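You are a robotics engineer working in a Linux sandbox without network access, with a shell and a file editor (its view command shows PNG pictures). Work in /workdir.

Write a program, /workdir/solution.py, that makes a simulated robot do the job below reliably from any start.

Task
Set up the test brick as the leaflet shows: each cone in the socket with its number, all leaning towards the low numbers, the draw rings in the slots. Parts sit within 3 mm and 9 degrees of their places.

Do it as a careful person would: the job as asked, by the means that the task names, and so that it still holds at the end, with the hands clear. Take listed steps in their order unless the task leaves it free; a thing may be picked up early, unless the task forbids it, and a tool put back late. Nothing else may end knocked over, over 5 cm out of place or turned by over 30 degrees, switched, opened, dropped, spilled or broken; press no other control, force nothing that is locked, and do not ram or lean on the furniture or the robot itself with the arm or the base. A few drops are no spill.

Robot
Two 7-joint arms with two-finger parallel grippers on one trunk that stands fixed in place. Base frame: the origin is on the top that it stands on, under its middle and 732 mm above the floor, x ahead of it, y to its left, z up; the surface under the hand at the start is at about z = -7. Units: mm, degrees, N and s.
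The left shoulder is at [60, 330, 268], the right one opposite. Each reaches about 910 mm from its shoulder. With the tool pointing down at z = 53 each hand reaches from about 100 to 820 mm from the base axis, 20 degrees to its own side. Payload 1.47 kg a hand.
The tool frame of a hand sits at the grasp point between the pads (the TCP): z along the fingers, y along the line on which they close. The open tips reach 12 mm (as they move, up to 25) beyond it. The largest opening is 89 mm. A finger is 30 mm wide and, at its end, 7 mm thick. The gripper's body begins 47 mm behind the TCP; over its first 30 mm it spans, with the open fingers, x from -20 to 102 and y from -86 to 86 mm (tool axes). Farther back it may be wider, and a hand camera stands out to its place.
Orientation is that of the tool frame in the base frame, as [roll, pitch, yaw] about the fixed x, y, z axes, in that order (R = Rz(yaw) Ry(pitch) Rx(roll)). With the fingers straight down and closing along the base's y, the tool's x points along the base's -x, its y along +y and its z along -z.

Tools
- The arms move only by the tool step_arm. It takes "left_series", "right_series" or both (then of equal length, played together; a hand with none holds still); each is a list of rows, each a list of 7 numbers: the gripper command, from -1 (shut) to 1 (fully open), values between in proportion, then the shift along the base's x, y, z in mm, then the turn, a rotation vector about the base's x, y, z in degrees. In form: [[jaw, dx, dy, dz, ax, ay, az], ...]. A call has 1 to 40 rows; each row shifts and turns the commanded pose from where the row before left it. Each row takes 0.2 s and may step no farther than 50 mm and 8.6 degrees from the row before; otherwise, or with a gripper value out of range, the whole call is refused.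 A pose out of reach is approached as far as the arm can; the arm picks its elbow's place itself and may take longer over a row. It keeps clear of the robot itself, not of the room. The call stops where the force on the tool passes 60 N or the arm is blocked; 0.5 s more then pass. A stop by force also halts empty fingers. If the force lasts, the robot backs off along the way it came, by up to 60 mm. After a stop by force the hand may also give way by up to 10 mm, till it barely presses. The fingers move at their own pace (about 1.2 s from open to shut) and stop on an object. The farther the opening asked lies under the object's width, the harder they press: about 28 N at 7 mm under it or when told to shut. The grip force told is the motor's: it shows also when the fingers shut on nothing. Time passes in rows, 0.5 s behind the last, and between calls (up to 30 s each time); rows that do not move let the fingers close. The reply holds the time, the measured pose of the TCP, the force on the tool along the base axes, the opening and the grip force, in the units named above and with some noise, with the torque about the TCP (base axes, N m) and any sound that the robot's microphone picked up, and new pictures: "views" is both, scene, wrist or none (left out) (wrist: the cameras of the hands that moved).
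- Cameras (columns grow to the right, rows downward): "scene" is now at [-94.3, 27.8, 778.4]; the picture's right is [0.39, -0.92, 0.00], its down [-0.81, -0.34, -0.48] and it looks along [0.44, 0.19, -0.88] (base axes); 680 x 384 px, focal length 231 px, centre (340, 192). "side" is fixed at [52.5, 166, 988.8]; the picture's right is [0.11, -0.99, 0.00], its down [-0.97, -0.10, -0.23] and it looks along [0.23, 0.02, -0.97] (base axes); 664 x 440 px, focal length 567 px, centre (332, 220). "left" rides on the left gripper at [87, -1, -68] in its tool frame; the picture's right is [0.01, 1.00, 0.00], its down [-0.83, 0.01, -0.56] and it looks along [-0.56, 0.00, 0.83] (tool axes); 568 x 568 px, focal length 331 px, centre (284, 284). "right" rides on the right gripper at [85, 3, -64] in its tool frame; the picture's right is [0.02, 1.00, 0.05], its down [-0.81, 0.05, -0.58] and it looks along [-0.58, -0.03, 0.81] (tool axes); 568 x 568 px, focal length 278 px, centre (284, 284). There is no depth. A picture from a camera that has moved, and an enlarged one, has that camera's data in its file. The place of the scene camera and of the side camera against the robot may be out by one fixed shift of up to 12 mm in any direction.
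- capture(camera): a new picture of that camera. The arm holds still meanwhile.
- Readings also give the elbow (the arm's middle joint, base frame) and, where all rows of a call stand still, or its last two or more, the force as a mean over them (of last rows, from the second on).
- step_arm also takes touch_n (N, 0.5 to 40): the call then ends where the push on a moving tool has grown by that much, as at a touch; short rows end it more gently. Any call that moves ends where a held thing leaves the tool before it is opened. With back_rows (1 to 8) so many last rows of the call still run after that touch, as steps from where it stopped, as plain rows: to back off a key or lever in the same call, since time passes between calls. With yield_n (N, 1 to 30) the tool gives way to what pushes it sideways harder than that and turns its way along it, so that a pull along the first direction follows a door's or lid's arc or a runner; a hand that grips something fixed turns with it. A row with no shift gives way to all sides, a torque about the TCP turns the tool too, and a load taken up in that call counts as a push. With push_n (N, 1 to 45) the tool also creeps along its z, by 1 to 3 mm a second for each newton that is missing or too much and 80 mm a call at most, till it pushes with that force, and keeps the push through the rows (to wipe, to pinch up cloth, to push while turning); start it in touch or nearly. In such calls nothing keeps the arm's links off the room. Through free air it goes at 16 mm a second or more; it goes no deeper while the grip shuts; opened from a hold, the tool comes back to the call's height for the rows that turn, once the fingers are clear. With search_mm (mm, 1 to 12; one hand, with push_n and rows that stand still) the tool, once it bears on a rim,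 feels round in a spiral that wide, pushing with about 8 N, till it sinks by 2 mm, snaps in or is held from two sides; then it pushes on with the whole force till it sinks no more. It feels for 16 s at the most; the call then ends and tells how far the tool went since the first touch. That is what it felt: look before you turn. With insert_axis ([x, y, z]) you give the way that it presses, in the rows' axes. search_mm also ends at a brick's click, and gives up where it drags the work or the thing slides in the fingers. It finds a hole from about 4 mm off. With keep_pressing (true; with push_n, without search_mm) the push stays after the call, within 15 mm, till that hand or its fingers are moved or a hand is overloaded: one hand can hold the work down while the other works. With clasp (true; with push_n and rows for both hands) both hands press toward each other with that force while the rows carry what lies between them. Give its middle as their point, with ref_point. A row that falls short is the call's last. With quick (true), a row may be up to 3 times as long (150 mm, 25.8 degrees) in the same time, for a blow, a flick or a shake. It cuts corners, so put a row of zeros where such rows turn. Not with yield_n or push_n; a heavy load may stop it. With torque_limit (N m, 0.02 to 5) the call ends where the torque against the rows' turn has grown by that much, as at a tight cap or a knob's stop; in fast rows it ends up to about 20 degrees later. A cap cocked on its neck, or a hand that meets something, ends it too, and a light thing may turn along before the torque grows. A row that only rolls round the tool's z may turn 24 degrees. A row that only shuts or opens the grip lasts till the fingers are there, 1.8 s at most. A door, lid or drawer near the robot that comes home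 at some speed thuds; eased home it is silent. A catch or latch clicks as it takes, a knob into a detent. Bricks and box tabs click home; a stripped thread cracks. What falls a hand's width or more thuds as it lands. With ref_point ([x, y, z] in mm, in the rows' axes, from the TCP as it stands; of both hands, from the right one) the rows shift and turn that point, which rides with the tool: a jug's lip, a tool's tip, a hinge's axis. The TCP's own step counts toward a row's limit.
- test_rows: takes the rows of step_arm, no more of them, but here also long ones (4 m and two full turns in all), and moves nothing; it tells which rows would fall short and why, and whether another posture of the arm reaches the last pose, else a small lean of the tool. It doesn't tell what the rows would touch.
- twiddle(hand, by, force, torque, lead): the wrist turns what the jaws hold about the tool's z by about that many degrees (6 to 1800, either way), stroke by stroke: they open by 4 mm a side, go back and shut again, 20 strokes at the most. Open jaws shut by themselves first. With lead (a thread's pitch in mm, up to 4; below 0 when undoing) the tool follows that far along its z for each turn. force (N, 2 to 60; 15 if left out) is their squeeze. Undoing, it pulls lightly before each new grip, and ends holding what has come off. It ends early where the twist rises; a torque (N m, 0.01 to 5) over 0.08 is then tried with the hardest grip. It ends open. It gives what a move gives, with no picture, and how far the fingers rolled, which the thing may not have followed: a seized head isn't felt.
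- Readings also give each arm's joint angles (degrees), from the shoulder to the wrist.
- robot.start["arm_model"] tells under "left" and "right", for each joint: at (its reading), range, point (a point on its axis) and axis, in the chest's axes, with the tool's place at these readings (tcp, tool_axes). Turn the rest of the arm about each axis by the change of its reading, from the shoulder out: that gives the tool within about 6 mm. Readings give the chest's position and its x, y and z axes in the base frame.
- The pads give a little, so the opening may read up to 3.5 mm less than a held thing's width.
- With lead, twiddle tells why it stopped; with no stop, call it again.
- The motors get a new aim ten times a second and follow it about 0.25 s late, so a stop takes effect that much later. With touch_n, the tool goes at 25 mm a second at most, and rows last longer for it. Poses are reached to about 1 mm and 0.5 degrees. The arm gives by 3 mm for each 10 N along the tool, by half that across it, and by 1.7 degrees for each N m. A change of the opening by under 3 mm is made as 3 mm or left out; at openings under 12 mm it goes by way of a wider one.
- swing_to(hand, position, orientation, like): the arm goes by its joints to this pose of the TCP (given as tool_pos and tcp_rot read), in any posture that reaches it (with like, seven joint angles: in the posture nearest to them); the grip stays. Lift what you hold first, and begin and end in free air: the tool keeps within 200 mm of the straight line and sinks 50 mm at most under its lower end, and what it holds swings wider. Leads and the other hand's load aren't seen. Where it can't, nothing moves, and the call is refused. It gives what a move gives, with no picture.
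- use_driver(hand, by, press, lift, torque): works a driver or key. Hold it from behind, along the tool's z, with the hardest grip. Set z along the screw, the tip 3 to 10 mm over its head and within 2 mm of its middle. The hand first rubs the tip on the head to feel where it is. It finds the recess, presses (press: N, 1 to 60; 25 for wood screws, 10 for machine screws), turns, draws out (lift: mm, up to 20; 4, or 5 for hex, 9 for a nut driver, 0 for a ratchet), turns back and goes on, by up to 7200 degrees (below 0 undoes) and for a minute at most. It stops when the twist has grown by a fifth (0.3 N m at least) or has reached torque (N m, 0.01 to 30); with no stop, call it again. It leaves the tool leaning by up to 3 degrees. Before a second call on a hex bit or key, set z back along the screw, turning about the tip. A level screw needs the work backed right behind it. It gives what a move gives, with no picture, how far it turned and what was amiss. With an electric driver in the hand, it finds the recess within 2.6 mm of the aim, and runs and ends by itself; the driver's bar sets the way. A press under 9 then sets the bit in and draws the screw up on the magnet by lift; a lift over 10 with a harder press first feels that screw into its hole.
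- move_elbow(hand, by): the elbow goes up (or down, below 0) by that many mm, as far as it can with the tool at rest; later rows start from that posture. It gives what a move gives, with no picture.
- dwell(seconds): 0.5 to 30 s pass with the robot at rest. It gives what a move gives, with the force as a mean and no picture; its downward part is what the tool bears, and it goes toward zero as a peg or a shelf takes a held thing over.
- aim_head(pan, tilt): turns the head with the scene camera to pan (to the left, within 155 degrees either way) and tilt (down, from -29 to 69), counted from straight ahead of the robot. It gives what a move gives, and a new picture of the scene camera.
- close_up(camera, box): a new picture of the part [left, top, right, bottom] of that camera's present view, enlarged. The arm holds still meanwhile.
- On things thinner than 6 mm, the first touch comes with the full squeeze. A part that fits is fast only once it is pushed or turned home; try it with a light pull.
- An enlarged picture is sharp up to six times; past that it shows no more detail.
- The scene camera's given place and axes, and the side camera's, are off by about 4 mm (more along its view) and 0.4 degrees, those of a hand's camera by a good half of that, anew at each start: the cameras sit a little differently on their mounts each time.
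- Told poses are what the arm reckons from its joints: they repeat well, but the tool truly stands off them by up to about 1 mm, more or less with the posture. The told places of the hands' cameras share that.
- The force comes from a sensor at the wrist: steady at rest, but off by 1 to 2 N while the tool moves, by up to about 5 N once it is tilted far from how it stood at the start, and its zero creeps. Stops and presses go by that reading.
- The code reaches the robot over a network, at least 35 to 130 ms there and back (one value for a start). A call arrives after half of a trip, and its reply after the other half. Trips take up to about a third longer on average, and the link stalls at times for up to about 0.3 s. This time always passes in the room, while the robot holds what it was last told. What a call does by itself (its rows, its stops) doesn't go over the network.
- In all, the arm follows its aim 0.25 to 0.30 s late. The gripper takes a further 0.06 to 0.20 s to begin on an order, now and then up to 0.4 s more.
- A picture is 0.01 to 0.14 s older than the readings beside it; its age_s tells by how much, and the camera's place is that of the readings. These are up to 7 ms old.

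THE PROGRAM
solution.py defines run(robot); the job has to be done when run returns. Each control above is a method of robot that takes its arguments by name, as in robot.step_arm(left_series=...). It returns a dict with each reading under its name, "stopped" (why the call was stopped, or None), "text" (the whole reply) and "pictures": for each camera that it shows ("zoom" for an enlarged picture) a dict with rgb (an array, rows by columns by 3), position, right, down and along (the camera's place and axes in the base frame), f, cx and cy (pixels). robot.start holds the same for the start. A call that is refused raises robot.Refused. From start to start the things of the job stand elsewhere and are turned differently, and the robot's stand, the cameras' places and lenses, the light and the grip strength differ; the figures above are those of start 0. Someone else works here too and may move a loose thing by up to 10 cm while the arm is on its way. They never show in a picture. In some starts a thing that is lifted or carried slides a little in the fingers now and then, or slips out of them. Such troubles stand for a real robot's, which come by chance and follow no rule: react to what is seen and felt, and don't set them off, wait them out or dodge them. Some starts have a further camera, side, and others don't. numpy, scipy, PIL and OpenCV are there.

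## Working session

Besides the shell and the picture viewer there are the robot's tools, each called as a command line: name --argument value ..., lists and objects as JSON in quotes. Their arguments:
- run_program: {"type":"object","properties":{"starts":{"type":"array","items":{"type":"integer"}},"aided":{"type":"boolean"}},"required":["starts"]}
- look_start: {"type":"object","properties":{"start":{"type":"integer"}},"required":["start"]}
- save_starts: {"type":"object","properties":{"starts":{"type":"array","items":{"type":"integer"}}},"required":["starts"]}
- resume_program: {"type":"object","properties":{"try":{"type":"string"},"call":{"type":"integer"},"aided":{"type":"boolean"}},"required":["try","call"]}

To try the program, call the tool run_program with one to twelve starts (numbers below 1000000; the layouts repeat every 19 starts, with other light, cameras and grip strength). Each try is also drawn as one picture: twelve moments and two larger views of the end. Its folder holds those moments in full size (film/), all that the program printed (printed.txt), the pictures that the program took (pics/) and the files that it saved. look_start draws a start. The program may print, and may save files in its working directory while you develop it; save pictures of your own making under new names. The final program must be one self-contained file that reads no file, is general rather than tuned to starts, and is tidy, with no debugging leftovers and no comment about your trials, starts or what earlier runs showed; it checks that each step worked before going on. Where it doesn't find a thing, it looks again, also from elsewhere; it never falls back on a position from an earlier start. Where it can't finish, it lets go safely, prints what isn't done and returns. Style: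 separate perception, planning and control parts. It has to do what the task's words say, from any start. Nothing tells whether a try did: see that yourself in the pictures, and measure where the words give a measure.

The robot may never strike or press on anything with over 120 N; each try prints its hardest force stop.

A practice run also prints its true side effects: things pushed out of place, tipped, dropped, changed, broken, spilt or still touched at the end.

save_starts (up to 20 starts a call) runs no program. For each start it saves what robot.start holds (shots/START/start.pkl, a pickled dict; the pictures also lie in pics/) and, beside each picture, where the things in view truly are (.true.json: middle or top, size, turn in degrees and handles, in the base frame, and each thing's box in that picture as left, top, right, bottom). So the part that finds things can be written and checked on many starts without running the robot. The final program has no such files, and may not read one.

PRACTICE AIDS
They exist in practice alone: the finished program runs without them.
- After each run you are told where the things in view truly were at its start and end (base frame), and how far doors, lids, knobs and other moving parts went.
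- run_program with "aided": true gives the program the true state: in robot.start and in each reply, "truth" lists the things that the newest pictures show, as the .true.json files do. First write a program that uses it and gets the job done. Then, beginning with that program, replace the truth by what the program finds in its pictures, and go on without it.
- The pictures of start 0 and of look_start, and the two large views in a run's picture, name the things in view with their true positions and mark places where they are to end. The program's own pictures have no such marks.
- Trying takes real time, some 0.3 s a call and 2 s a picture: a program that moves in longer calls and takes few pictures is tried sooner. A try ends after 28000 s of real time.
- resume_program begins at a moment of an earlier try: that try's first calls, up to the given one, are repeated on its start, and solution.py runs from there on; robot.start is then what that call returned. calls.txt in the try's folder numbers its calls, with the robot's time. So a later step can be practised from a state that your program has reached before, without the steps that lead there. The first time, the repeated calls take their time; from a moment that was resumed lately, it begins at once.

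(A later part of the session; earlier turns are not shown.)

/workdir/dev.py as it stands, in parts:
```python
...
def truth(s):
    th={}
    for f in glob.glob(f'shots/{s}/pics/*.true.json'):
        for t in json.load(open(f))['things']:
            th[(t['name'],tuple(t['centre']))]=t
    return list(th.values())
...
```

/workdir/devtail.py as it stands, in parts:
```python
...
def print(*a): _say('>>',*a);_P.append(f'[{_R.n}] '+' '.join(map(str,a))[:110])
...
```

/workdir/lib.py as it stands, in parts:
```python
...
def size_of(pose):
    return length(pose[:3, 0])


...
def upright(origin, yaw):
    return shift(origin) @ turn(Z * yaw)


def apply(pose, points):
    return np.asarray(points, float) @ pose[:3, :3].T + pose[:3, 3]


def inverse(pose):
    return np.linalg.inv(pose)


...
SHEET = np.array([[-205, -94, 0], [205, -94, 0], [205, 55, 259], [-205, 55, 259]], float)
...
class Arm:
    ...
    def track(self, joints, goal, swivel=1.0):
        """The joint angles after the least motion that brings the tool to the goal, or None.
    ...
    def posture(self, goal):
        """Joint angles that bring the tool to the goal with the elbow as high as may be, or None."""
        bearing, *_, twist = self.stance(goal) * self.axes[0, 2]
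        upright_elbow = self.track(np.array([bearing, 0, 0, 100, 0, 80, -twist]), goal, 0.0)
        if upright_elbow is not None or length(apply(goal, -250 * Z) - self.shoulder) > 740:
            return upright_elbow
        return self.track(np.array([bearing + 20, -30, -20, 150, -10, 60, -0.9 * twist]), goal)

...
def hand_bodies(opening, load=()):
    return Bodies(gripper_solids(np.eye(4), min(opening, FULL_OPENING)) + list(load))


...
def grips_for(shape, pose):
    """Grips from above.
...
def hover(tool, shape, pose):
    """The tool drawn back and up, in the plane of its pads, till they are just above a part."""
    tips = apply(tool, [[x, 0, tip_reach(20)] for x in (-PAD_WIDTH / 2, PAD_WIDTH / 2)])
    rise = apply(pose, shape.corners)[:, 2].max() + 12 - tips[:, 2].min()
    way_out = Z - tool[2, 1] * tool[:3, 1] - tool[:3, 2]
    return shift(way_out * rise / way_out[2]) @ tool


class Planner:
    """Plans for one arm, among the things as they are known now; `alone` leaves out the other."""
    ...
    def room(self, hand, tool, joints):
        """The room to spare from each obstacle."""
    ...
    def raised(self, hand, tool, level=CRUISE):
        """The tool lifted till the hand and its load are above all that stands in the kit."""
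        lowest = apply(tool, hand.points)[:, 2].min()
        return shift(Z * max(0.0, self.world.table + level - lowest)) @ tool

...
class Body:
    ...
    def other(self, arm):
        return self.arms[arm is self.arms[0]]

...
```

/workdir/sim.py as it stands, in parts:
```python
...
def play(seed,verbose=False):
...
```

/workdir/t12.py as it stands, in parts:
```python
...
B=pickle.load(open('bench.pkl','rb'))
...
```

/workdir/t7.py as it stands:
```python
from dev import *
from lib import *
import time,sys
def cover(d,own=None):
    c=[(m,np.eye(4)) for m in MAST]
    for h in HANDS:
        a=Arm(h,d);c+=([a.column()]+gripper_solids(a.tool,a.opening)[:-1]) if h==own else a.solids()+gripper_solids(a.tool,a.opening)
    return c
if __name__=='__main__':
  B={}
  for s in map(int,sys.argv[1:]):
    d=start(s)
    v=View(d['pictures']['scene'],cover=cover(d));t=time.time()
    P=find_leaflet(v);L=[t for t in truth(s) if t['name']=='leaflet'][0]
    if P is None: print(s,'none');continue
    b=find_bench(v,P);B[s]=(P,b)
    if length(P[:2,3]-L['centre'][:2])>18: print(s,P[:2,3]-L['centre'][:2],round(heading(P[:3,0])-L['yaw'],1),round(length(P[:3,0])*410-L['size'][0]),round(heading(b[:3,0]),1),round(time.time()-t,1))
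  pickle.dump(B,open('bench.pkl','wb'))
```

View /workdir/v/a.png

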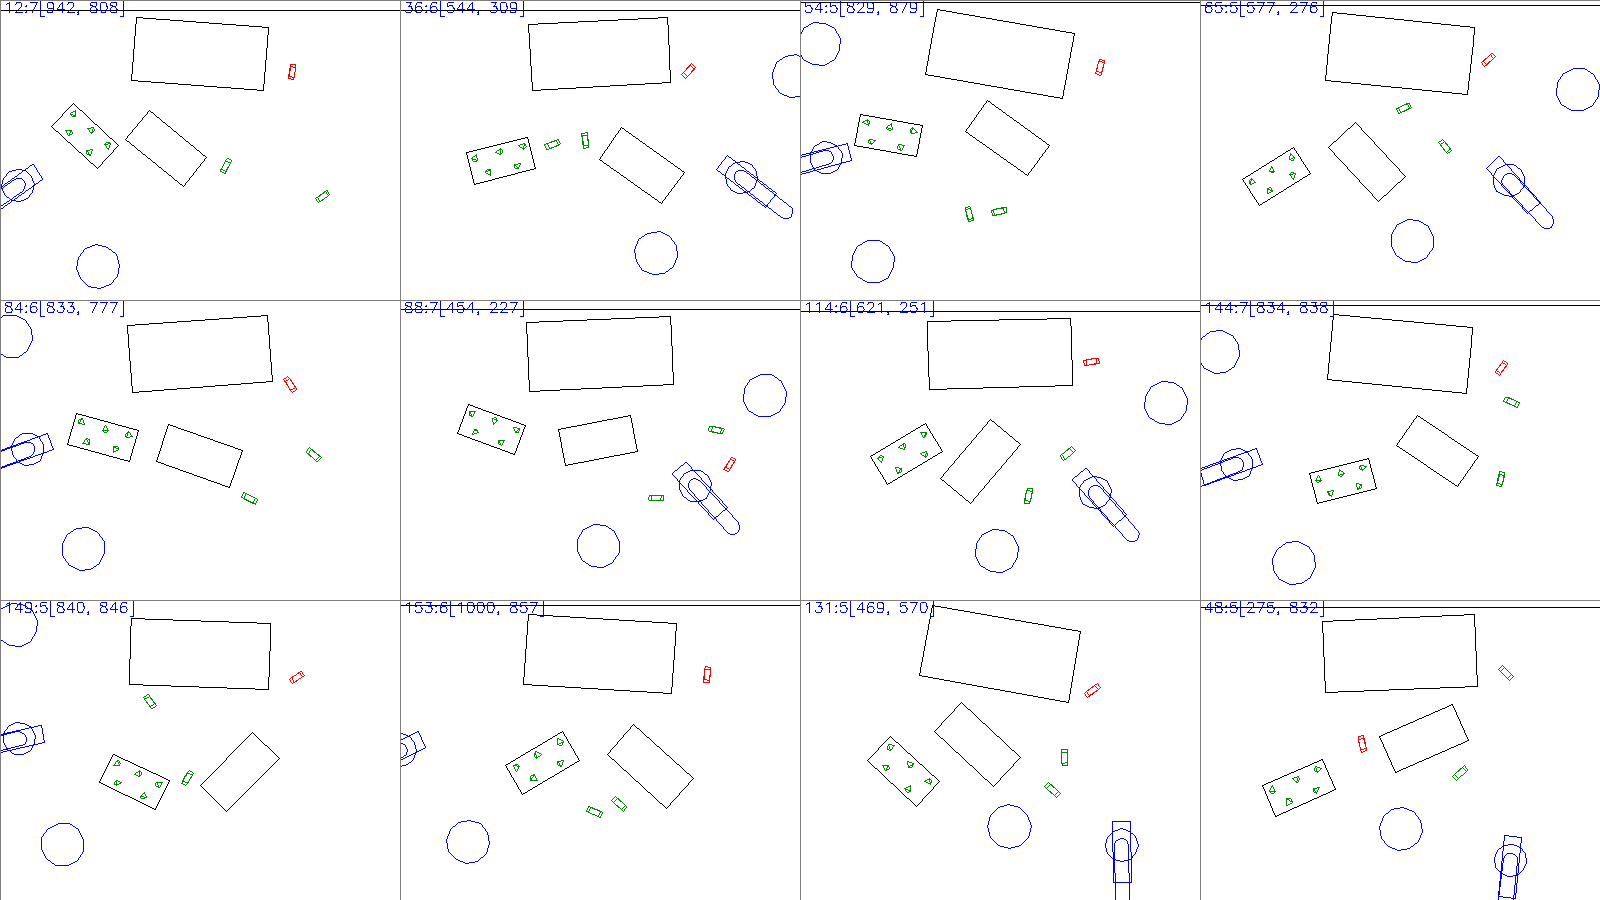

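```bash
cd /workdir && export OMP_NUM_THREADS=1; cat > t46.py <<'E'
from sim import *
NAMES=['owncol','othercol','foot','mast','clamp','wall','leaflet','top','brick','holder']
for x in sys.argv[1:]:
    seed,k=map(int,x.split(':'));play(seed);j=play.job;p=j.world.parts[k]
    for a in j.pilot.arms:
        P=Planner(j.world,a,j.body.other(a),[p],alone=True);out=[]
        for g in grips_for(p.shape,p.pose):
            h=hand_bodies(g.width+10);ab=hover(g.tool,p.shape,p.pose);J=a.posture(g.tool);worst=(99,'')
            for i,T in enumerate([g.tool,ab,P.raised(h,ab)]):
                J=None if J is None else a.track(J,T)
                if J is None or J[3]<30 or J[1]<-85: worst=(-999,'reach');break
                r=P.room(h,T,J);worst=min(worst,(round(r.min()),(NAMES+['part']*30)[r.argmin()]+str(i)))
            out.append((*worst,round(g.width),round(g.cost,1)))
        print(x,a.name,sorted(out,reverse=True)[:4])
E
python t46.py 36:6 65:5 114:6 84:6 144:7 149:5 12:7 | sed 's/np.float64//g'
```

```text
36:6 left [(5, 'top0', 43, 15.6), (3, 'leaflet0', 43, 12.5), (-1, 'leaflet0', 43, 12.6), (-1, 'leaflet0', 43, 9.0)]
36:6 right [(2, 'leaflet0', 43, 10.7), (-1, 'leaflet0', 43, 12.6), (-1, 'leaflet0', 43, 9.0), (-1, 'leaflet0', 43, 8.7)]
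65:5 left [(-2, 'leaflet0', 41, 12.6), (-4, 'leaflet0', 41, 15.6), (-4, 'leaflet0', 41, 9.5), (-4, 'leaflet0', 41, 7.6)]
65:5 right [(-2, 'leaflet0', 41, 10.7), (-3, 'leaflet0', 41, 9.0), (-4, 'leaflet0', 41, 15.6), (-4, 'leaflet0', 41, 7.6)]
114:6 left [(18, 'leaflet0', 15, 1.6), (-2, 'leaflet0', 15, 0.6), (-4, 'leaflet0', 44, 10.7), (-4, 'leaflet0', 44, 10.4)]
114:6 right [(-1, 'mast1', 15, 1.6), (-2, 'leaflet0', 15, 0.6), (-6, 'leaflet0', 44, 9.0), (-8, 'leaflet0', 44, 15.6)]
84:6 right [(0, 'leaflet0', 44, 7.6), (0, 'leaflet0', 44, 7.3), (-2, 'leaflet0', 44, 9.0), (-2, 'leaflet0', 44, 8.7)]
84:6 left [(-42, 'leaflet0', 44, 15.9), (-42, 'leaflet0', 44, 15.6), (-44, 'leaflet0', 44, 12.9), (-44, 'leaflet0', 44, 12.6)]
144:7 right [(-11, 'leaflet1', 14, 3.0), (-11, 'leaflet1', 14, 2.7), (-13, 'leaflet0', 14, 4.4), (-14, 'leaflet0', 14, 4.7)]
144:7 left [(-77, 'leaflet0', 41, 6.0), (-77, 'leaflet0', 41, 5.7), (-82, 'leaflet0', 41, 7.6), (-82, 'leaflet0', 41, 7.3)]
149:5 right [(-19, 'leaflet0', 14, 2.7), (-20, 'leaflet0', 14, 3.0), (-24, 'leaflet0', 14, 4.7), (-24, 'leaflet0', 14, 4.4)]
149:5 left [(-56, 'leaflet0', 14, 9.9), (-56, 'leaflet0', 14, 9.6), (-63, 'leaflet0', 14, 6.8), (-63, 'leaflet0', 14, 6.5)]
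12:7 right [(-2, 'leaflet0', 15, 9.6), (-2, 'leaflet0', 15, 6.5), (-5, 'leaflet0', 15, 4.7), (-5, 'leaflet0', 15, 4.4)]
12:7 left [(-999, 'reach', 42, 15.9), (-999, 'reach', 42, 15.9), (-999, 'reach', 42, 15.9), (-999, 'reach', 42, 15.9)]
```

```bash
cd /workdir && export OMP_NUM_THREADS=1; python - <<'E'
from t12 import *
np.set_printoptions(precision=2,suppress=True,linewidth=200)
E=[]
for s in B:
    T=[t for t in truth(s) if t['name']=='leaflet']
    if not T: continue
    t=T[0];lf=B[s][0];F=upright(t['centre'],t['yaw'])
    if s<8: print({k:t[k] for k in ('size','foot_top_z','tilt')},round(size_of(lf),3),np.array(t['size'])/t['size'][0]*410)
    c=apply(inverse(F)@lf,SHEET[:2]);E.append([c[0,0]+t['size'][0]/2,c[1,0]-t['size'][0]/2,*(c[:,1]+t['size'][1]/2)])
print(np.percentile(E,[0,5,50,95,100],axis=0))
E
```

```text
{'size': [410.0, 188.0, 259.0], 'foot_top_z': [-7.0, 252.0], 'tilt': 0} 0.991 [410. 188. 259.]
{'size': [437.0, 200.0, 276.0], 'foot_top_z': [-2.0, 274.0], 'tilt': 0} 1.055 [410.   187.64 258.95]
{'size': [410.0, 188.0, 259.0], 'foot_top_z': [-2.0, 257.0], 'tilt': 0} 0.988 [410. 188. 259.]
{'size': [394.0, 181.0, 249.0], 'foot_top_z': [-8.0, 240.0], 'tilt': 0} 0.957 [410.   188.35 259.11]
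{'size': [452.0, 207.0, 285.0], 'foot_top_z': [-1.0, 284.0], 'tilt': 0} 1.086 [410.   187.77 258.52]
{'size': [443.0, 203.0, 280.0], 'foot_top_z': [-4.0, 275.0], 'tilt': 0} 1.071 [410.   187.88 259.14]
{'size': [389.0, 178.0, 245.0], 'foot_top_z': [-6.0, 239.0], 'tilt': 0} 0.941 [410.   187.61 258.23]
{'size': [450.0, 206.0, 284.0], 'foot_top_z': [-7.0, 277.0], 'tilt': 0} 1.086 [410.   187.69 258.76]
[[-18.91 -20.94 -18.46 -18.39]
 [ -9.99 -15.61 -13.94 -12.3 ]
 [  2.22  -1.03  -1.79  -1.5 ]
 [ 14.26   9.28   8.11  10.81]
 [ 18.65  13.79  17.52  14.9 ]]
```

```bash
cd /workdir && ls && wc -l src/*.py && cat src/a_geometry.py src/b_models.py
```

```text
a.txt
b.txt
bench.pkl
bench0.pkl
bench1.pkl
build.sh
cal0.pkl
dev.py
devtail.py
e1.py
e10.py
e2.py
e3.py
e4.py
e5.py
e6.py
e7.py
e8.py
e9.py
ev.py
exp_lib.py
f.sh
lib.py
mont.py
odd.py
pics
replay.py
runs
shots
show.py
sim.py
simplot.py
solution.py
src
src_v1
src_v2
src_v3
st.py
start0
sub.py
t1.py
t10.py
t11.py
t12.py
t13.py
t14.py
t15.py
t16.py
t17.py
t18.py
t19.py
t2.py
t20.py
t21.py
t22.py
t23.py
t24.py
t25.py
t26.py
t27.py
t28.py
t29.py
t3.py
t30.py
t31.py
t32.py
t33.py
t34.py
t35.py
t36.py
t37.py
t38.py
t39.py
t4.py
t40.py
t41.py
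t42.py
t43.py
t44.py
t45.py
t46.py
t5.py
t6.py
t7.py
t8.py
t9.py
v
   198 src/a_geometry.py
   285 src/b_models.py
   211 src/c_vision.py
   356 src/d_finding.py
   150 src/e_world.py
   294 src/f_planning.py
   197 src/g_control.py
   479 src/h_job.py
  2170 total
"""Sets five firing cones and three draw rings into a test brick.

Units are mm, degrees and N; poses are 4 x 4 matrices in the base frame.
The parts of this file: geometry, models, perception, planning, control, the job.
"""
import collections
import contextlib
import itertools

import cv2
import numpy as np
from scipy.optimize import linear_sum_assignment
from scipy.spatial import ConvexHull
from scipy.spatial.transform import Rotation

# ======================================================================================
# Geometry
# ======================================================================================

X, Y, Z = np.eye(3)


def unit(v):
    v = np.asarray(v, float)
    return v / np.maximum(np.linalg.norm(v, axis=-1, keepdims=True), 1e-12)


def length(v):
    return float(np.linalg.norm(v))


def make_pose(axes, origin=(0, 0, 0)):
    pose = np.eye(4)
    pose[:3, :3] = axes
    pose[:3, 3] = origin
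    return pose


def shift(v):
    return make_pose(np.eye(3), v)


def turn(rotvec):
    return make_pose(cv2.Rodrigues(np.radians(np.asarray(rotvec, float)))[0])


def scaling(factor):
    return np.diag([factor, factor, factor, 1.0])


def size_of(pose):
    return length(pose[:3, 0])


def squared(pose):
    """The pose with unit axes at exact right angles."""
    axes = Rotation.from_matrix(pose[:3, :3] / size_of(pose)).as_matrix()
    return make_pose(axes, pose[:3, 3])


def upright(origin, yaw):
    return shift(origin) @ turn(Z * yaw)


def apply(pose, points):
    return np.asarray(points, float) @ pose[:3, :3].T + pose[:3, 3]


def inverse(pose):
    return np.linalg.inv(pose)


def heading(v):
    return float(np.degrees(np.arctan2(v[1], v[0])))


def wrap(angle):
    return (angle + 180.0) % 360.0 - 180.0


def angle_between(a, b):
    return float(np.degrees(np.arccos(np.clip(unit(a) @ unit(b), -1, 1))))


def difference(a, b):
    """The shift and the rotation vector, in base axes, that lead from pose a to pose b."""
    spin = Rotation.from_matrix(b[:3, :3] @ a[:3, :3].T).as_rotvec(degrees=True)
    return b[:3, 3] - a[:3, 3], spin


def gap(a, b):
    """Distance and angle between two poses."""
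    return tuple(length(d) for d in difference(a, b))


def is_near(a, b, distance, angle):
    return bool(np.all(np.less(gap(squared(a), squared(b)), (distance, angle))))


def between(a, b, share):
    return nudged(a, np.concatenate(difference(a, b)) * share)


def nudged(pose, x, frame=None):
    """The pose shifted by x[:3] and turned by x[3:6] in a frame (base axes at its origin)."""
    frame = shift(pose[:3, 3]) if frame is None else frame
    return frame @ shift(x[:3]) @ turn(x[3:6]) @ inverse(frame) @ pose


def circle(radius, count, first=0.0):
    angles = np.radians(first + np.arange(count) * 360.0 / count)
    return radius * np.stack([np.cos(angles), np.sin(angles), 0 * angles], 1)


def rectangle(width, depth):
    return np.array([[-1, -1, 0], [1, -1, 0], [1, 1, 0], [-1, 1, 0]]) * [width / 2, depth / 2, 0]


class Solid:
    """A convex body: its corners, its faces (normal . p <= offset) and its edges."""

    def __init__(self, corners):
        self.corners = np.asarray(corners, float)
        hull = ConvexHull(self.corners)
        planes, face_of = np.unique(np.round(hull.equations, 6) + 0.0, axis=0, return_inverse=True)
        self.normals, self.offsets = planes[:, :3], -planes[:, 3]
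        self.edges = []
        for i, (simplex, neighbours) in enumerate(zip(hull.simplices, hull.neighbors)):
            for k, j in enumerate(neighbours):
                first, second = self.normals[face_of[i]], self.normals[face_of[j]]
                if i < j and first @ second < 0.99999:
                    self.edges.append((*self.corners[np.delete(simplex, k)], first, second))
        between = [np.linspace(a, b, min(int(length(b - a) / 8) + 2, 8))[1:-1]
                   for a, b, _, _ in self.edges]
        self.skeleton = np.vstack([self.corners, *between])

    @staticmethod
    def box(x, y, z):
        return Solid(list(itertools.product(x, y, z)))

    @staticmethod
    def pillar(radius, bottom, top):
        return Solid(np.vstack([circle(radius, 12) + bottom, circle(radius, 12) + top]))

    def distance(self, points):
        """A lower bound of each point's distance; negative inside."""
        return (points @ self.normals.T - self.offsets).max(-1)

    def entry(self, eye, points, grow):
        """Where each ray from the eye enters the body (1 is at the point); inf if it misses."""
        room = self.offsets + grow - self.normals @ eye
        rate = (points - eye) @ self.normals.T
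        rate[np.abs(rate) < 1e-9] = 1e-9
        crossing = room / rate
        enter = np.where(rate < 0, crossing, 0.0).max(1).clip(0)
        leave = np.where(rate > 0, crossing, np.inf).min(1)
        return np.where(enter < leave, enter, np.inf)


class Shape:
    """A body of convex solids, with points along all lines that may show in a picture.

    `rims` are further closed lines, as (corners, normal of the face they lie on); they run
    anticlockwise about that normal and bound a hole or a dark print.
    """

    def __init__(self, solids, rims=(), spacing=1.0):
        self.solids, self.rims = solids, rims
        self.corners = np.vstack([s.corners for s in solids])
        self.middle = (self.corners.min(0) + self.corners.max(0)) / 2
        lines = [(a, b, m, n, unit(m + n)) for s in solids for a, b, m, n in s.edges]
        edge_count = len(lines)
        for corners, normal in rims:
            for a, b in zip(corners, np.roll(corners, -1, 0)):
                lines.append((a, b, normal, normal, unit(np.cross(normal, b - a))))
        rows, on_rim = [], []
        for index, (a, b, m, n, out) in enumerate(lines):
            count = max(1, round(length(b - a) / spacing))
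            for t in (np.arange(count) + 0.5) / count:
                rows.append((a + t * (b - a), unit(b - a), m, n, out))
                on_rim.append(index >= edge_count)
        self.points, self.along, self.face_a, self.face_b, self.out = np.array(rows).swapaxes(0, 1)
        self.on_rim = np.array(on_rim)
        self.sharp = self.on_rim | ((self.face_a * self.face_b).sum(1) < 0.6)

    def placed(self, pose):
        return [(solid, pose) for solid in self.solids]

    def lines_seen(self, eye):
        """Indices of the points that show from the eye, and which of them are on the outline."""
        sight = eye - self.points
        a, b = (sight * self.face_a).sum(1) > 0, (sight * self.face_b).sum(1) > 0
        index = np.flatnonzero((a != b) | (a & self.sharp))
        points = self.points[index]
        first = np.min([s.entry(eye, points, -0.05) for s in self.solids], 0)
        joined = np.sum([s.distance(points) < 0.05 for s in self.solids], 0) > 1
        shows = self.on_rim[index] | ((first > 1) & ~joined)
        return index[shows], ((a != b)[index] & np.isinf(first))[shows]


# ======================================================================================
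# Models. The kit's sizes are nominal; one common scale factor is measured at each start.
# ======================================================================================

BRICK_SIZE = (228.0, 113.6, 31.7)
SOCKETS = [np.array([41.8 * k - 1.9, 25.7, 0.0]) for k in range(-2, 3)]
SLOTS = [np.array([69.6 * k, -32.9, 0.0]) for k in range(-1, 2)]
SOCKET_DEPTH, SLOT_DEPTH = 10.0, 10.0
CHAMFER = ((1.42, 0.0), (0.42, 1.55))  # The play and the depth at its upper and lower edge.

HOLDER_SIZE = (189.0, 95.5, 18.0)
HOLES = [np.array([x, y, 0.0]) for x, y in
         ((-72, 26), (0, 26), (72, 26), (-44, -26), (44, -26))]
HOLE_RADIUS, HOLE_DEPTH = 11.75, 10.0
HOLDER_FLAT = np.array([0, -20, 0.0])

CONE_HEIGHT, CONE_FOOT, CONE_LEAN = 74.2, 11.8, 8.8
CONE_RADIUS, CONE_TIP_RADIUS = 10.38, 3.2
CONE_TAPER = 1.5 * (CONE_RADIUS - CONE_TIP_RADIUS) / (CONE_HEIGHT - CONE_FOOT)

RING_RADIUS, RING_BORE, RING_WIDTH, RING_AXLE = 21.9, 15.9, 15.1, 33.2
RING_FOOT = (29.9, 16.0, 18.0)

# How a part's tone differs from the bench's: pink, yellow, green, blue, white; brick red.
CONE_TINTS = {8: (0.45, 0.3, -0.08), 9: (0.3, 0.0, 0.65), 10: (0.2, -0.45, -0.03),
              11: (0.1, -0.33, -0.68), 12: (0.6, -0.07, -0.15)}
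RING_TINT = (0.0, 0.5, 0.2)


def brick_shape():
    """Origin in the middle of the top; the numbers rise along x."""
    x, y, z = BRICK_SIZE
    body = Solid.box((-x / 2, x / 2), (-y / 2, y / 2), (-z, 0))
    rims = []
    for play, depth in CHAMFER:
        rims += [circle(CONE_RADIUS + 2 * play, 3) + p - depth * Z for p in SOCKETS]
        rims += [rectangle(*np.add(RING_FOOT[:2], 2 * play)) + p - depth * Z for p in SLOTS]
    return Shape([body], [(rim, Z) for rim in rims], 2.0)


def holder_shape():
    """Origin in the middle of the top."""
    x, y, z = HOLDER_SIZE
    body = Solid.box((-x / 2, x / 2), (-y / 2, y / 2), (-z, 0))
    return Shape([body], [(circle(HOLE_RADIUS, 24) + p, Z) for p in HOLES], 3.0)


def cone_section(height):
    rise = np.clip((height - CONE_FOOT) / (CONE_HEIGHT - CONE_FOOT), 0, 1)
    radius = CONE_RADIUS + rise * (CONE_TIP_RADIUS - CONE_RADIUS)
    return circle(radius, 3) + [-CONE_LEAN * rise, 0, height]


def cone_shape():
    """Origin in the middle of the sole; the cone leans towards -x."""
    sole, waist, tip = (cone_section(h) for h in (0, CONE_FOOT, CONE_HEIGHT))
    return Shape([Solid(np.vstack([sole, waist])), Solid(np.vstack([waist, tip]))], spacing=0.8)


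def ring_shape(bevel=1.6):
    """Origin in the middle of the sole; the ring's axis lies along y."""
    def hoop(radius, y):
        return circle(radius, 36)[:, [0, 2, 1]] + [0, y, RING_AXLE]

    half = RING_WIDTH / 2
    disc = Solid(np.vstack([hoop(RING_RADIUS - bevel, -half), hoop(RING_RADIUS, bevel - half),
                            hoop(RING_RADIUS, half - bevel), hoop(RING_RADIUS - bevel, half)]))
    x, y, z = RING_FOOT
    foot = Solid.box((-x / 2, x / 2), (-y / 2, y / 2), (0, z))
    bores = [(hoop(RING_BORE, -half), -Y), (hoop(RING_BORE, half)[::-1], Y)]
    return Shape([disc, foot], bores, 1.2)


def resting(shape, down):
    """The shape lying on z = 0, on that face of its hull which points most nearly `down`."""
    hull = Solid(shape.corners)
    face = np.argmax(hull.normals @ down)
    normal = hull.normals[face]
    return shift(Z * hull.offsets[face]) @ turn(unit(np.cross(normal, -Z)) * angle_between(normal, -Z))


BRICK, HOLDER, CONE, RING = brick_shape(), holder_shape(), cone_shape(), ring_shape()
RESTS = {CONE: [resting(CONE, d) for d in (-Z, [-1, 0, -0.07], [5, 8.66, 1.3], [5, -8.66, 1.3])],
         RING: [resting(RING, d) for d in (-Z, Y, [1, 0, -0.22])]}
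SYMMETRY = {CONE: (0,), RING: (0, 180)}
# Frames on the blocks' edges, away from the holes, with x pointing outwards.
BRINKS = {block: [turn(Z * side) @ shift([block.corners.max(0)[side % 180 // 90], along, 0])
                  for side, along in places]
          for block, places in (
              (HOLDER, ((0, -20), (90, -36), (90, 36), (180, 20), (270, -78), (270, 0), (270, 78))),
              (BRICK, ((0, -5), (180, 5), (270, -100), (270, -35), (270, 35), (270, 100))))}
CONE_BED = 32.0  # A lying cone that rests with so much of its length does not tip.
BOUNDS = {CONE: CONE.solids,
          RING: [Solid([(x, y, z + RING_AXLE) for x, z, _ in circle(RING_RADIUS + 0.5, 12)
                        for y in (-RING_WIDTH / 2, RING_WIDTH / 2)]), RING.solids[1]]}

HANDS = ("left", "right")
FULL_OPENING, RELEASE, STRAIGHT_ELBOW = 88.8, 10.0, 30.0
PAD_WIDTH, PAD_THICKNESS, PAD_LENGTH = 32.0, 7.0, 41.0
FINGER = [
    Solid.box((-PAD_WIDTH / 2, PAD_WIDTH / 2), (0, PAD_THICKNESS), (-PAD_LENGTH, 0)),
    Solid.box((-9, 9), (PAD_THICKNESS, 14.5), (-45, -8)),
    Solid([(x, y, z) for x in (-14, 14) for y, z in
           ((1, -41), (16, -41), (52, -66), (48, -84), (4, -84))]),
]
PALM = [
    Solid([(x, y, z) for y in (-53, 53) for x, z in
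           ((-21, -47), (31, -47), (-38, -130), (38, -130), (-38, -165), (38, -165))]),
    Solid.box((-59, -30), (-17, 17), (-124, -80)),
    Solid([(x, y, z) for y in (-18, 18) for x, z in
           ((76, -78), (98, -60), (113, -86), (92, -104), (36, -130), (36, -114))]),
]


def tip_reach(opening):
    """How far the fingertips stand beyond the TCP; they swing on 55 mm links."""
    return float(np.sqrt(55.0 ** 2 - (opening / 2 - 9.0) ** 2) - 30.0)


def finger_poses(opening):
    return [turn(Z * side) @ shift([0, opening / 2, tip_reach(opening)]) for side in (0, 180)]


def gripper_solids(tool, opening):
    fingers = [(solid, tool @ pose) for pose in finger_poses(opening) for solid in FINGER]
    return fingers + [(solid, tool) for solid in PALM]


def open_fingers_shape():
    """The ends of the fully open fingers, as a hand camera sees them."""
    tip, inner = 12.0, FULL_OPENING / 2

    def plate(half, sides, short, radius):
        outline = [(half - radius + x, tip - short - radius + z)
                   for x, z in circle(radius, 16)[:5, :2]] + [(half, tip - 34)]
        return Solid([(sign * x, y, z) for x, z in outline for sign in (1, -1) for y in sides])

    layers = ((14.25, (0, 2), 1.5, 2.1), (16, (2, 7), 0, 4.25), (8.5, (7, 13.5), 6.6, 8.1))
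    shape = Shape([plate(half, sign * (inner + np.array(sides)), short, radius)
                   for sign in (1, -1) for half, sides, short, radius in layers])
    shape.sharp[:] = False
    return shape


OPEN_FINGERS = open_fingers_shape()
KNUCKLES = Solid.box((-17, 17), (-90, 90), (-60, -17))

# The leaflet is a board that leans back towards +y, on a prop.
SHEET = np.array([[-205, -94, 0], [205, -94, 0], [205, 55, 259], [-205, 55, 259]], float)
LEAFLET = Shape([Solid(np.vstack([SHEET, SHEET + [0, 1.6, -1.2]]))], spacing=8.0)
LEAFLET_STAND = Solid(np.vstack([SHEET, [[-205, 100, 0], [205, 100, 0]]]))
BALL = Solid(unit([p for p in itertools.product((-1, 0, 1), repeat=3) if any(p)]))
TOP = Solid.box((-2000, 2000), (-2000, 2000), (-500, 0))
LEDGE = 20.0  # The wall is at least this far behind anything that stands on the bench.
WALL = Solid.box((-2000, 2000), (0, 900), (-500, 2000))
COLUMN = Solid.pillar(64, [0, 0, -20], [0, 0, 320])
MAST = [Solid.pillar(48, [0, 0, -20], [0, 0, 85]), Solid.pillar(21, [0, 0, 120], [-165, 0, 700]),
        Solid([(x, side * y, z) for x, y in ((-110, 26), (70, 26), (71, 25))
               for side in (1, -1) for z in (90, 121)])]


def camera_pose(picture):
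    axes = np.stack([picture[k] for k in ("right", "down", "along")], 1)
    return squared(make_pose(axes, picture["position"]))


class Arm:
    """One arm: its kinematics, its camera, and its state at the latest reading."""

    def __init__(self, name, start):
        self.name = name
        told = start["arm_model"][name]
        chest = make_pose(np.array(start["chest axes"]).T, start["chest position"])
        self.home = np.array(told["at"])
        self.low, self.high = np.array(told["range"]).T
        self.points = apply(chest, told["point"])
        self.axes = unit(np.array(told["axis"]) @ chest[:3, :3].T)
        self.home_tool = squared(chest @ make_pose(np.array(told["tool_axes"]).T, told["tcp"]))
        self.shoulder = self.points[0]
        self.cross = np.cross(np.eye(3), self.axes[:, None])
        self.read(start)
        self.camera = inverse(self.tool) @ camera_pose(start["pictures"][name])
        self.correction = None
        self.part = self.hold = self.hold_opening = None
        self.tried = []

    def read(self, reply):
        axes = Rotation.from_euler("xyz", reply[self.name + "_tcp_rot"], degrees=True).as_matrix()
        self.tool = make_pose(axes, reply[self.name + "_tool_pos"])
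        self.joints = np.array(reply[self.name + "_joint angles"], float)
        self.opening = min(reply[self.name + "_opening"], FULL_OPENING)
        self.force = np.array(reply[self.name + "_ft_force"], float)

    def forward(self, joints):
        """The tool's pose, and a point on each joint's axis with its direction."""
        angles = np.radians(joints - self.home)[:, None, None]
        moves = np.tile(np.eye(4), (7, 1, 1))
        moves[:, :3, :3] += (np.sin(angles) * self.cross
                             + (1 - np.cos(angles)) * self.cross @ self.cross)
        moves[:, :3, 3] = self.points - np.einsum("nij,nj->ni", moves[:, :3, :3], self.points)
        for k in range(1, 7):
            moves[k] = moves[k - 1] @ moves[k]
        points = np.einsum("nij,nj->ni", moves[:, :3, :3], self.points) + moves[:, :3, 3]
        return moves[6] @ self.home_tool, points, np.einsum("nij,nj->ni", moves[:, :3, :3], self.axes)

    def stance(self, pose):
        """A tool pose as bearing, reach, height, two tilts and a twist, seen from the shoulder."""
        offset = pose[:3, 3] - self.shoulder
        local = turn(-Z * heading(offset)) @ pose
        tilt = unit(np.cross(-Z, local[:3, 2])) * angle_between(-Z, local[:3, 2])
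        twist = heading((turn(-tilt) @ local)[:3, 0])
        return np.array([heading(offset), length(offset[:2]), pose[2, 3], *tilt[:2], twist])

    def present_stance(self):
        """The stance of the tool now, with the twist wound the way that the last joint is."""
        stance, wound = self.stance(self.tool), -self.joints[6] * self.axes[0, 2]
        stance[5] = wound + wrap(stance[5] - wound)
        return stance

    def pose(self, stance):
        bearing, reach, height, roll, pitch, twist = stance
        return (upright(self.shoulder * [1, 1, 0], bearing) @ shift([reach, 0, height])
                @ turn([roll, pitch, 0]) @ turn(Z * twist) @ turn(X * 180))

    def track(self, joints, goal, swivel=1.0):
        """The joint angles after the least motion that brings the tool to the goal, or None.

        A small `swivel` keeps the elbow from swinging sideways unless it has to.
        """
        for _ in range(16):
            tool, points, axes = self.forward(joints)
            spin = cv2.Rodrigues(goal[:3, :3] @ tool[:3, :3].T)[0][:, 0]
            miss = np.concatenate([(goal[:3, 3] - tool[:3, 3]) / 300, spin])
            if length(miss) < 0.004:
                return joints
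            slopes = np.vstack([np.cross(axes, tool[:3, 3] - points).T / 300, axes.T])
            ease = np.array([1, 1, swivel, 1, 1, 1, 1])
            for _ in range(3):
                damped = (slopes * ease) @ slopes.T + 3e-4 * np.eye(6)
                step = np.degrees(ease * (slopes.T @ np.linalg.solve(damped, miss)))
                blocked = (joints >= self.high) & (step > 0) | (joints <= self.low) & (step < 0)
                if not blocked.any():
                    break
                ease = ease * ~blocked
            joints = np.clip(joints + step / max(1, np.abs(step).max() / 25), self.low, self.high)
        return None

    def posture(self, goal):
        """Joint angles that bring the tool to the goal with the elbow as high as may be, or None."""
        bearing, *_, twist = self.stance(goal) * self.axes[0, 2]
        upright_elbow = self.track(np.array([bearing, 0, 0, 100, 0, 80, -twist]), goal, 0.0)
        if upright_elbow is not None or length(apply(goal, -250 * Z) - self.shoulder) > 740:
            return upright_elbow
        return self.track(np.array([bearing + 20, -30, -20, 150, -10, 60, -0.9 * twist]), goal)

    def spheres(self, joints):
        """Centres and radii of spheres that cover the arm, from the shoulder to the wrist."""
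        tool, points, axes = self.forward(joints)
        shoulder, upper, elbow, wrist = points[1:5]
        crook = wrist + axes[4] * ((elbow - wrist) @ axes[4])
        chain = [shoulder, elbow, crook, wrist, apply(tool, [0, 0, -265]), apply(tool, [0, 0, -165])]
        links = list(zip(chain, chain[1:], (6, 2, 8, 2, 3), (54, 52, 48, 44, 41)))
        out = axes * np.sign(self.shoulder[1])
        links += [(shoulder, shoulder - 75 * out[1], 1, 56),
                  (shoulder - 75 * out[1], (shoulder + upper) / 2 - 30 * out[1], 2, 54),
                  (elbow, elbow + 80 * out[3], 1, 54),
                  (elbow + 80 * out[3], 0.6 * crook + 0.4 * wrist + 70 * out[3], 3, 50),
                  (0.4 * crook + 0.6 * wrist, wrist + 70 * out[5], 2, 42)]
        rows = np.array([(*(a + (b - a) * (k + 1) / count), radius)
                         for a, b, count, radius in links for k in range(count)])
        return rows[:, :3], rows[:, 3]

    def load(self):
        """The solids of the part in the hand, in tool axes."""
        return [] if self.part is None else self.part.solids(self.hold)

    def column(self):
        return COLUMN, shift(self.shoulder * [1, 1, 0])

    def solids(self):
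        """The arm as it stands, without the hand."""
        balls = zip(*self.spheres(self.joints))
        return [self.column()] + [(BALL, shift(c) @ scaling(1.1 * r)) for c, r in balls]
```

```bash
cd /workdir && cat src/c_vision.py
```

```text
# ======================================================================================
# Perception: pictures, and fitting models to them
# ======================================================================================

OPPONENT = np.array([[1 / 3, 1 / 3, 1 / 3], [1, -1, 0], [0.5, 0.5, -1]], np.float32)
Scan = collections.namedtuple("Scan", "index outline pixels normals step probe offsets peaks darkens")


def blur(image, sigma):
    return cv2.GaussianBlur(image, (0, 0), sigma)


def sample(image, pixels):
    """Values at sub-pixel places, given as an array of rows by columns by 2."""
    pixels = np.clip(pixels - 0.5, -1e4, 1e4).astype(np.float32)
    return cv2.remap(image, pixels, None, cv2.INTER_LINEAR, borderMode=cv2.BORDER_REPLICATE)


def tone(rgb):
    """Log brightness, red against green and yellow against blue; shade leaves the last two."""
    return np.log(np.asarray(rgb, np.float32) + 6) @ OPPONENT.T


class View:
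    """A picture with its camera. `cover` lists the (solid, pose) pairs that may hide things."""

    def __init__(self, picture, offset=(0, 0, 0), cover=()):
        self.rgb = np.asarray(picture["rgb"], np.float32)
        self.pose = shift(offset) @ camera_pose(picture)
        self.eye = self.pose[:3, 3]
        self.f = picture["f"]
        self.centre = np.array([picture["cx"], picture["cy"]])
        self.size = np.array(self.rgb.shape[1::-1])
        self.cover = self.in_frame(cover)
        self.free = np.pad(1 - self.silhouette(self.cover)[1:-1, 1:-1], 1).astype(np.float32)
        self.contrast = blur(self.rgb @ OPPONENT.T, 0.8)
        slopes = np.linalg.norm(self.contrast[::3, 2::3] - self.contrast[::3, :-2:3], axis=2) / 2
        self.grain = max(0.25, float(np.percentile(slopes, 40)))
        self.tones = tone(blur(self.rgb, 1.0))

    def pixels(self, local):
        """Pixels of points in the camera's own axes."""
        return self.centre + self.f * local[..., :2] / np.maximum(local[..., 2:], 1.0)

    def project(self, points):
        return self.pixels(apply(inverse(self.pose), points))

    def rays(self, pixels):
        flat = (np.asarray(pixels, float) - self.centre) / self.f
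        return np.concatenate([flat, np.ones_like(flat[..., :1])], -1) @ self.pose[:3, :3].T

    def on_plane(self, pixels, point, normal=Z):
        rays = self.rays(pixels)
        return self.eye + rays * (((point - self.eye) @ normal) / (rays @ normal))[..., None]

    def contains(self, pixels, border=2):
        return np.all((pixels > border) & (pixels < self.size - border), -1)

    def in_frame(self, solids):
        """Those of the (solid, pose) pairs that reach into the picture."""
        corners = self.rays(self.size * [[0, 0], [1, 0], [1, 1], [0, 1]])
        inward = np.vstack([np.cross(corners, np.roll(corners, -1, 0)), self.pose[:3, 2]])
        return [(solid, pose) for solid, pose in solids
                if ((apply(pose, solid.corners) - self.eye) @ inward.T).max(0).min() > 0]

    def hidden(self, points, others=()):
        out = np.zeros(len(points), bool)
        for solid, pose in [*self.cover, *others]:
            back = inverse(pose)
            out |= solid.entry(apply(back, self.eye), apply(back, points), 1 / size_of(pose)) < 1
        return out

    def shows(self, point):
        return self.contains(self.project(point), 20) and not self.hidden(point[None])[0]

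    def mm_per_pixel(self, point):
        return max(apply(inverse(self.pose), point)[2], 1.0) / self.f

    def fill(self, clouds, shrink=1):
        """A mask of the hulls of some sets of points, in a picture that many times smaller."""
        mask = np.zeros(tuple(self.size[::-1] // shrink), np.uint8)
        for points in clouds:
            corners = np.clip(self.project(points) / shrink - 0.5, -2e4, 2e4)
            cv2.fillConvexPoly(mask, cv2.convexHull((corners * 16).astype(np.int32)), 1, shift=4)
        return mask

    def silhouette(self, solids, shrink=1):
        return self.fill([apply(pose, solid.corners) for solid, pose in solids], shrink)

    def tone_at(self, points):
        return np.median(sample(self.tones, self.project(points)[None])[0], 0)

    def background(self, width):
        """The tones of the picture with all things removed that are well under `width` pixels."""
        size = np.maximum(self.size * min(1.0, 21 / width), 8).astype(int)
        small = cv2.resize(np.uint8(self.rgb), tuple(size), interpolation=cv2.INTER_AREA)
        return tone(cv2.resize(cv2.medianBlur(small, 21), tuple(self.size)))

    def likeness(self, colour):
        """For each pixel, from 0 to 1, how much it looks like a surface of this tone."""
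        off = self.tones - colour
        spread = 0.05 + 0.2 * length(np.median(off[::8, ::8, 1:], (0, 1)))
        too_dark = np.clip(-off[..., 0] - 0.45, 0, None) / 0.25
        return np.exp(-0.5 * ((off[..., 1:] ** 2).sum(-1) / spread ** 2 + too_dark ** 2))


class Sighting:
    """A shape in a view, among `others` that may hide it.

    With a likeness map it is a coloured part, without one a light block with dark holes.
    """

    def __init__(self, view, shape, likeness=None, others=()):
        self.view, self.shape, self.likeness = view, shape, likeness
        self.others = view.in_frame(others)

    def scan(self, pose, reach):
        """Reads the picture across the shape's lines, to `reach` mm on either side of them."""
        view, shape = self.view, self.shape
        index, outline = shape.lines_seen(apply(inverse(pose), view.eye))
        world = apply(pose, shape.points[index])
        pixels = view.project(world)
        keep = view.contains(pixels, 3) & ~view.hidden(world, self.others)
        if not keep.any():
            return None
        index, outline, pixels = index[keep], outline[keep], pixels[keep]
        step = view.mm_per_pixel(np.median(world[keep], 0))
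        along, out = (view.project(apply(pose, shape.points[index] + 0.1 * d[index])) - pixels
                      for d in (shape.along, shape.out))
        along = unit(along)
        normals = along[:, ::-1] * [1, -1]
        normals *= np.where((normals * out).sum(1) < 0, -1, 1)[:, None]
        span = int(np.clip(np.ceil(reach / step), 2, 60))
        probe = pixels[:, None] + np.arange(-span - 3, span + 4)[:, None] * normals[:, None]
        profile = np.mean([sample(view.contrast, probe + k * along[:, None])
                           for k in (-1.5, 0, 1.5)], 0)
        slope = (profile[:, 2:] - profile[:, :-2]) / 2
        strength = np.linalg.norm(slope, axis=2)
        a, b, c = strength[:, 1:-3], strength[:, 2:-2], strength[:, 3:-1]
        fine = np.clip(0.5 * (a - c) / np.minimum(a - 2 * b + c, -1e-6), -0.5, 0.5)
        return Scan(index, outline, pixels, normals, step, probe, np.arange(-span, span + 1) + fine,
                    b * ((b >= a) & (b >= c)), slope[:, 2:-2, 0] < 0)

    def find_edges(self, pose, reach):
        """Picks for each point of the shape's lines the likeliest edge near it."""
        scan = self.scan(pose, reach)
        if scan is None:
            self.points, self.found, self.normals = np.zeros((1, 3)), np.zeros(2), np.zeros((1, 2))
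            self.weights, self.step = np.zeros(1), 1.0
            return
        span = scan.offsets.shape[1] // 2
        if self.likeness is None:
            fits = np.where(scan.darkens, 1.0, 0.4 * ~self.shape.on_rim[scan.index, None])
        else:
            like = sample(self.likeness, scan.probe)
            fits = np.where(scan.outline[:, None], np.clip(like[:, :-6] - like[:, 6:], 0.12, 1),
                            0.5 * (reach < 1.5))
        score = np.sqrt(scan.peaks) * fits * np.exp(-0.5 * (scan.offsets / span) ** 2)
        pick = np.arange(len(score)), score.argmax(1)
        self.points, self.normals, self.step = self.shape.points[scan.index], scan.normals, scan.step
        self.found = scan.pixels + scan.offsets[pick][:, None] * scan.normals
        self.weights = np.clip((scan.peaks[pick] - 0.7) / 2.5, 0, 1) * np.clip(fits[pick] * 4, 0, 1)

    def misses(self, pose):
        """How far, in pixels, the lines at this pose lie from the edges found."""
        return ((self.view.project(apply(pose, self.points)) - self.found) * self.normals).sum(1)

    def support(self, pose, rims_only=False):
        """The share of the shape's lines that lies on clear edges; the outline counts most."""
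        scan = self.scan(pose, 1.5)
        if scan is None:
            return 0.0
        clear = (np.clip(scan.peaks / self.view.grain - 2, 0, 1)
                 * np.clip(4 * scan.peaks / (scan.peaks.max(1, keepdims=True) + 1e-6), 0, 1))
        hits = (clear * np.exp(-(scan.offsets / max(1.6, 0.5 / scan.step)) ** 2)).max(1)
        on_rim = self.shape.on_rim[scan.index]
        weights = on_rim if rims_only else np.where(scan.outline, 1.0, 0.3 + 0.2 * on_rim)
        return float(hits @ weights / max(weights.sum(), 30))


def fit_edges(sightings, poses_of, spread, reaches, start=0.0):
    """Finds the numbers x for which poses_of(x) lays each sighting's shape on its edges.

    `spread` tells how far each number may plausibly be from zero; `reaches` are the
    narrowing search widths in mm.
    """
    spread = np.asarray(spread, float)
    free = np.flatnonzero(spread > 0)
    x = np.zeros(len(spread)) + start
    prior = np.diag(spread[free] ** -2.0)

    def misses(values):
        return np.concatenate([s.misses(p) for s, p in zip(sightings, poses_of(values))])

    for reach in reaches:
        for sighting, pose in zip(sightings, poses_of(x)):
            sighting.find_edges(pose, reach)
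        weights = np.concatenate([s.weights for s in sightings])
        width = np.concatenate([np.full(len(s.weights), max(0.7, 0.3 * reach / s.step))
                                for s in sightings])
        now = misses(x)
        steps = np.eye(len(x))[free] * 1e-4
        slopes = np.stack([(misses(x + step) - now) / 1e-4 for step in steps], 1)
        for _ in range(5):
            now = misses(x)
            trust = weights / (1 + (now / width) ** 2) ** 2 / (3 * width) ** 2
            normal = slopes.T @ (slopes * trust[:, None]) + prior
            x[free] -= np.linalg.solve(normal, slopes.T @ (trust * now) + prior @ x[free])
    return x
```

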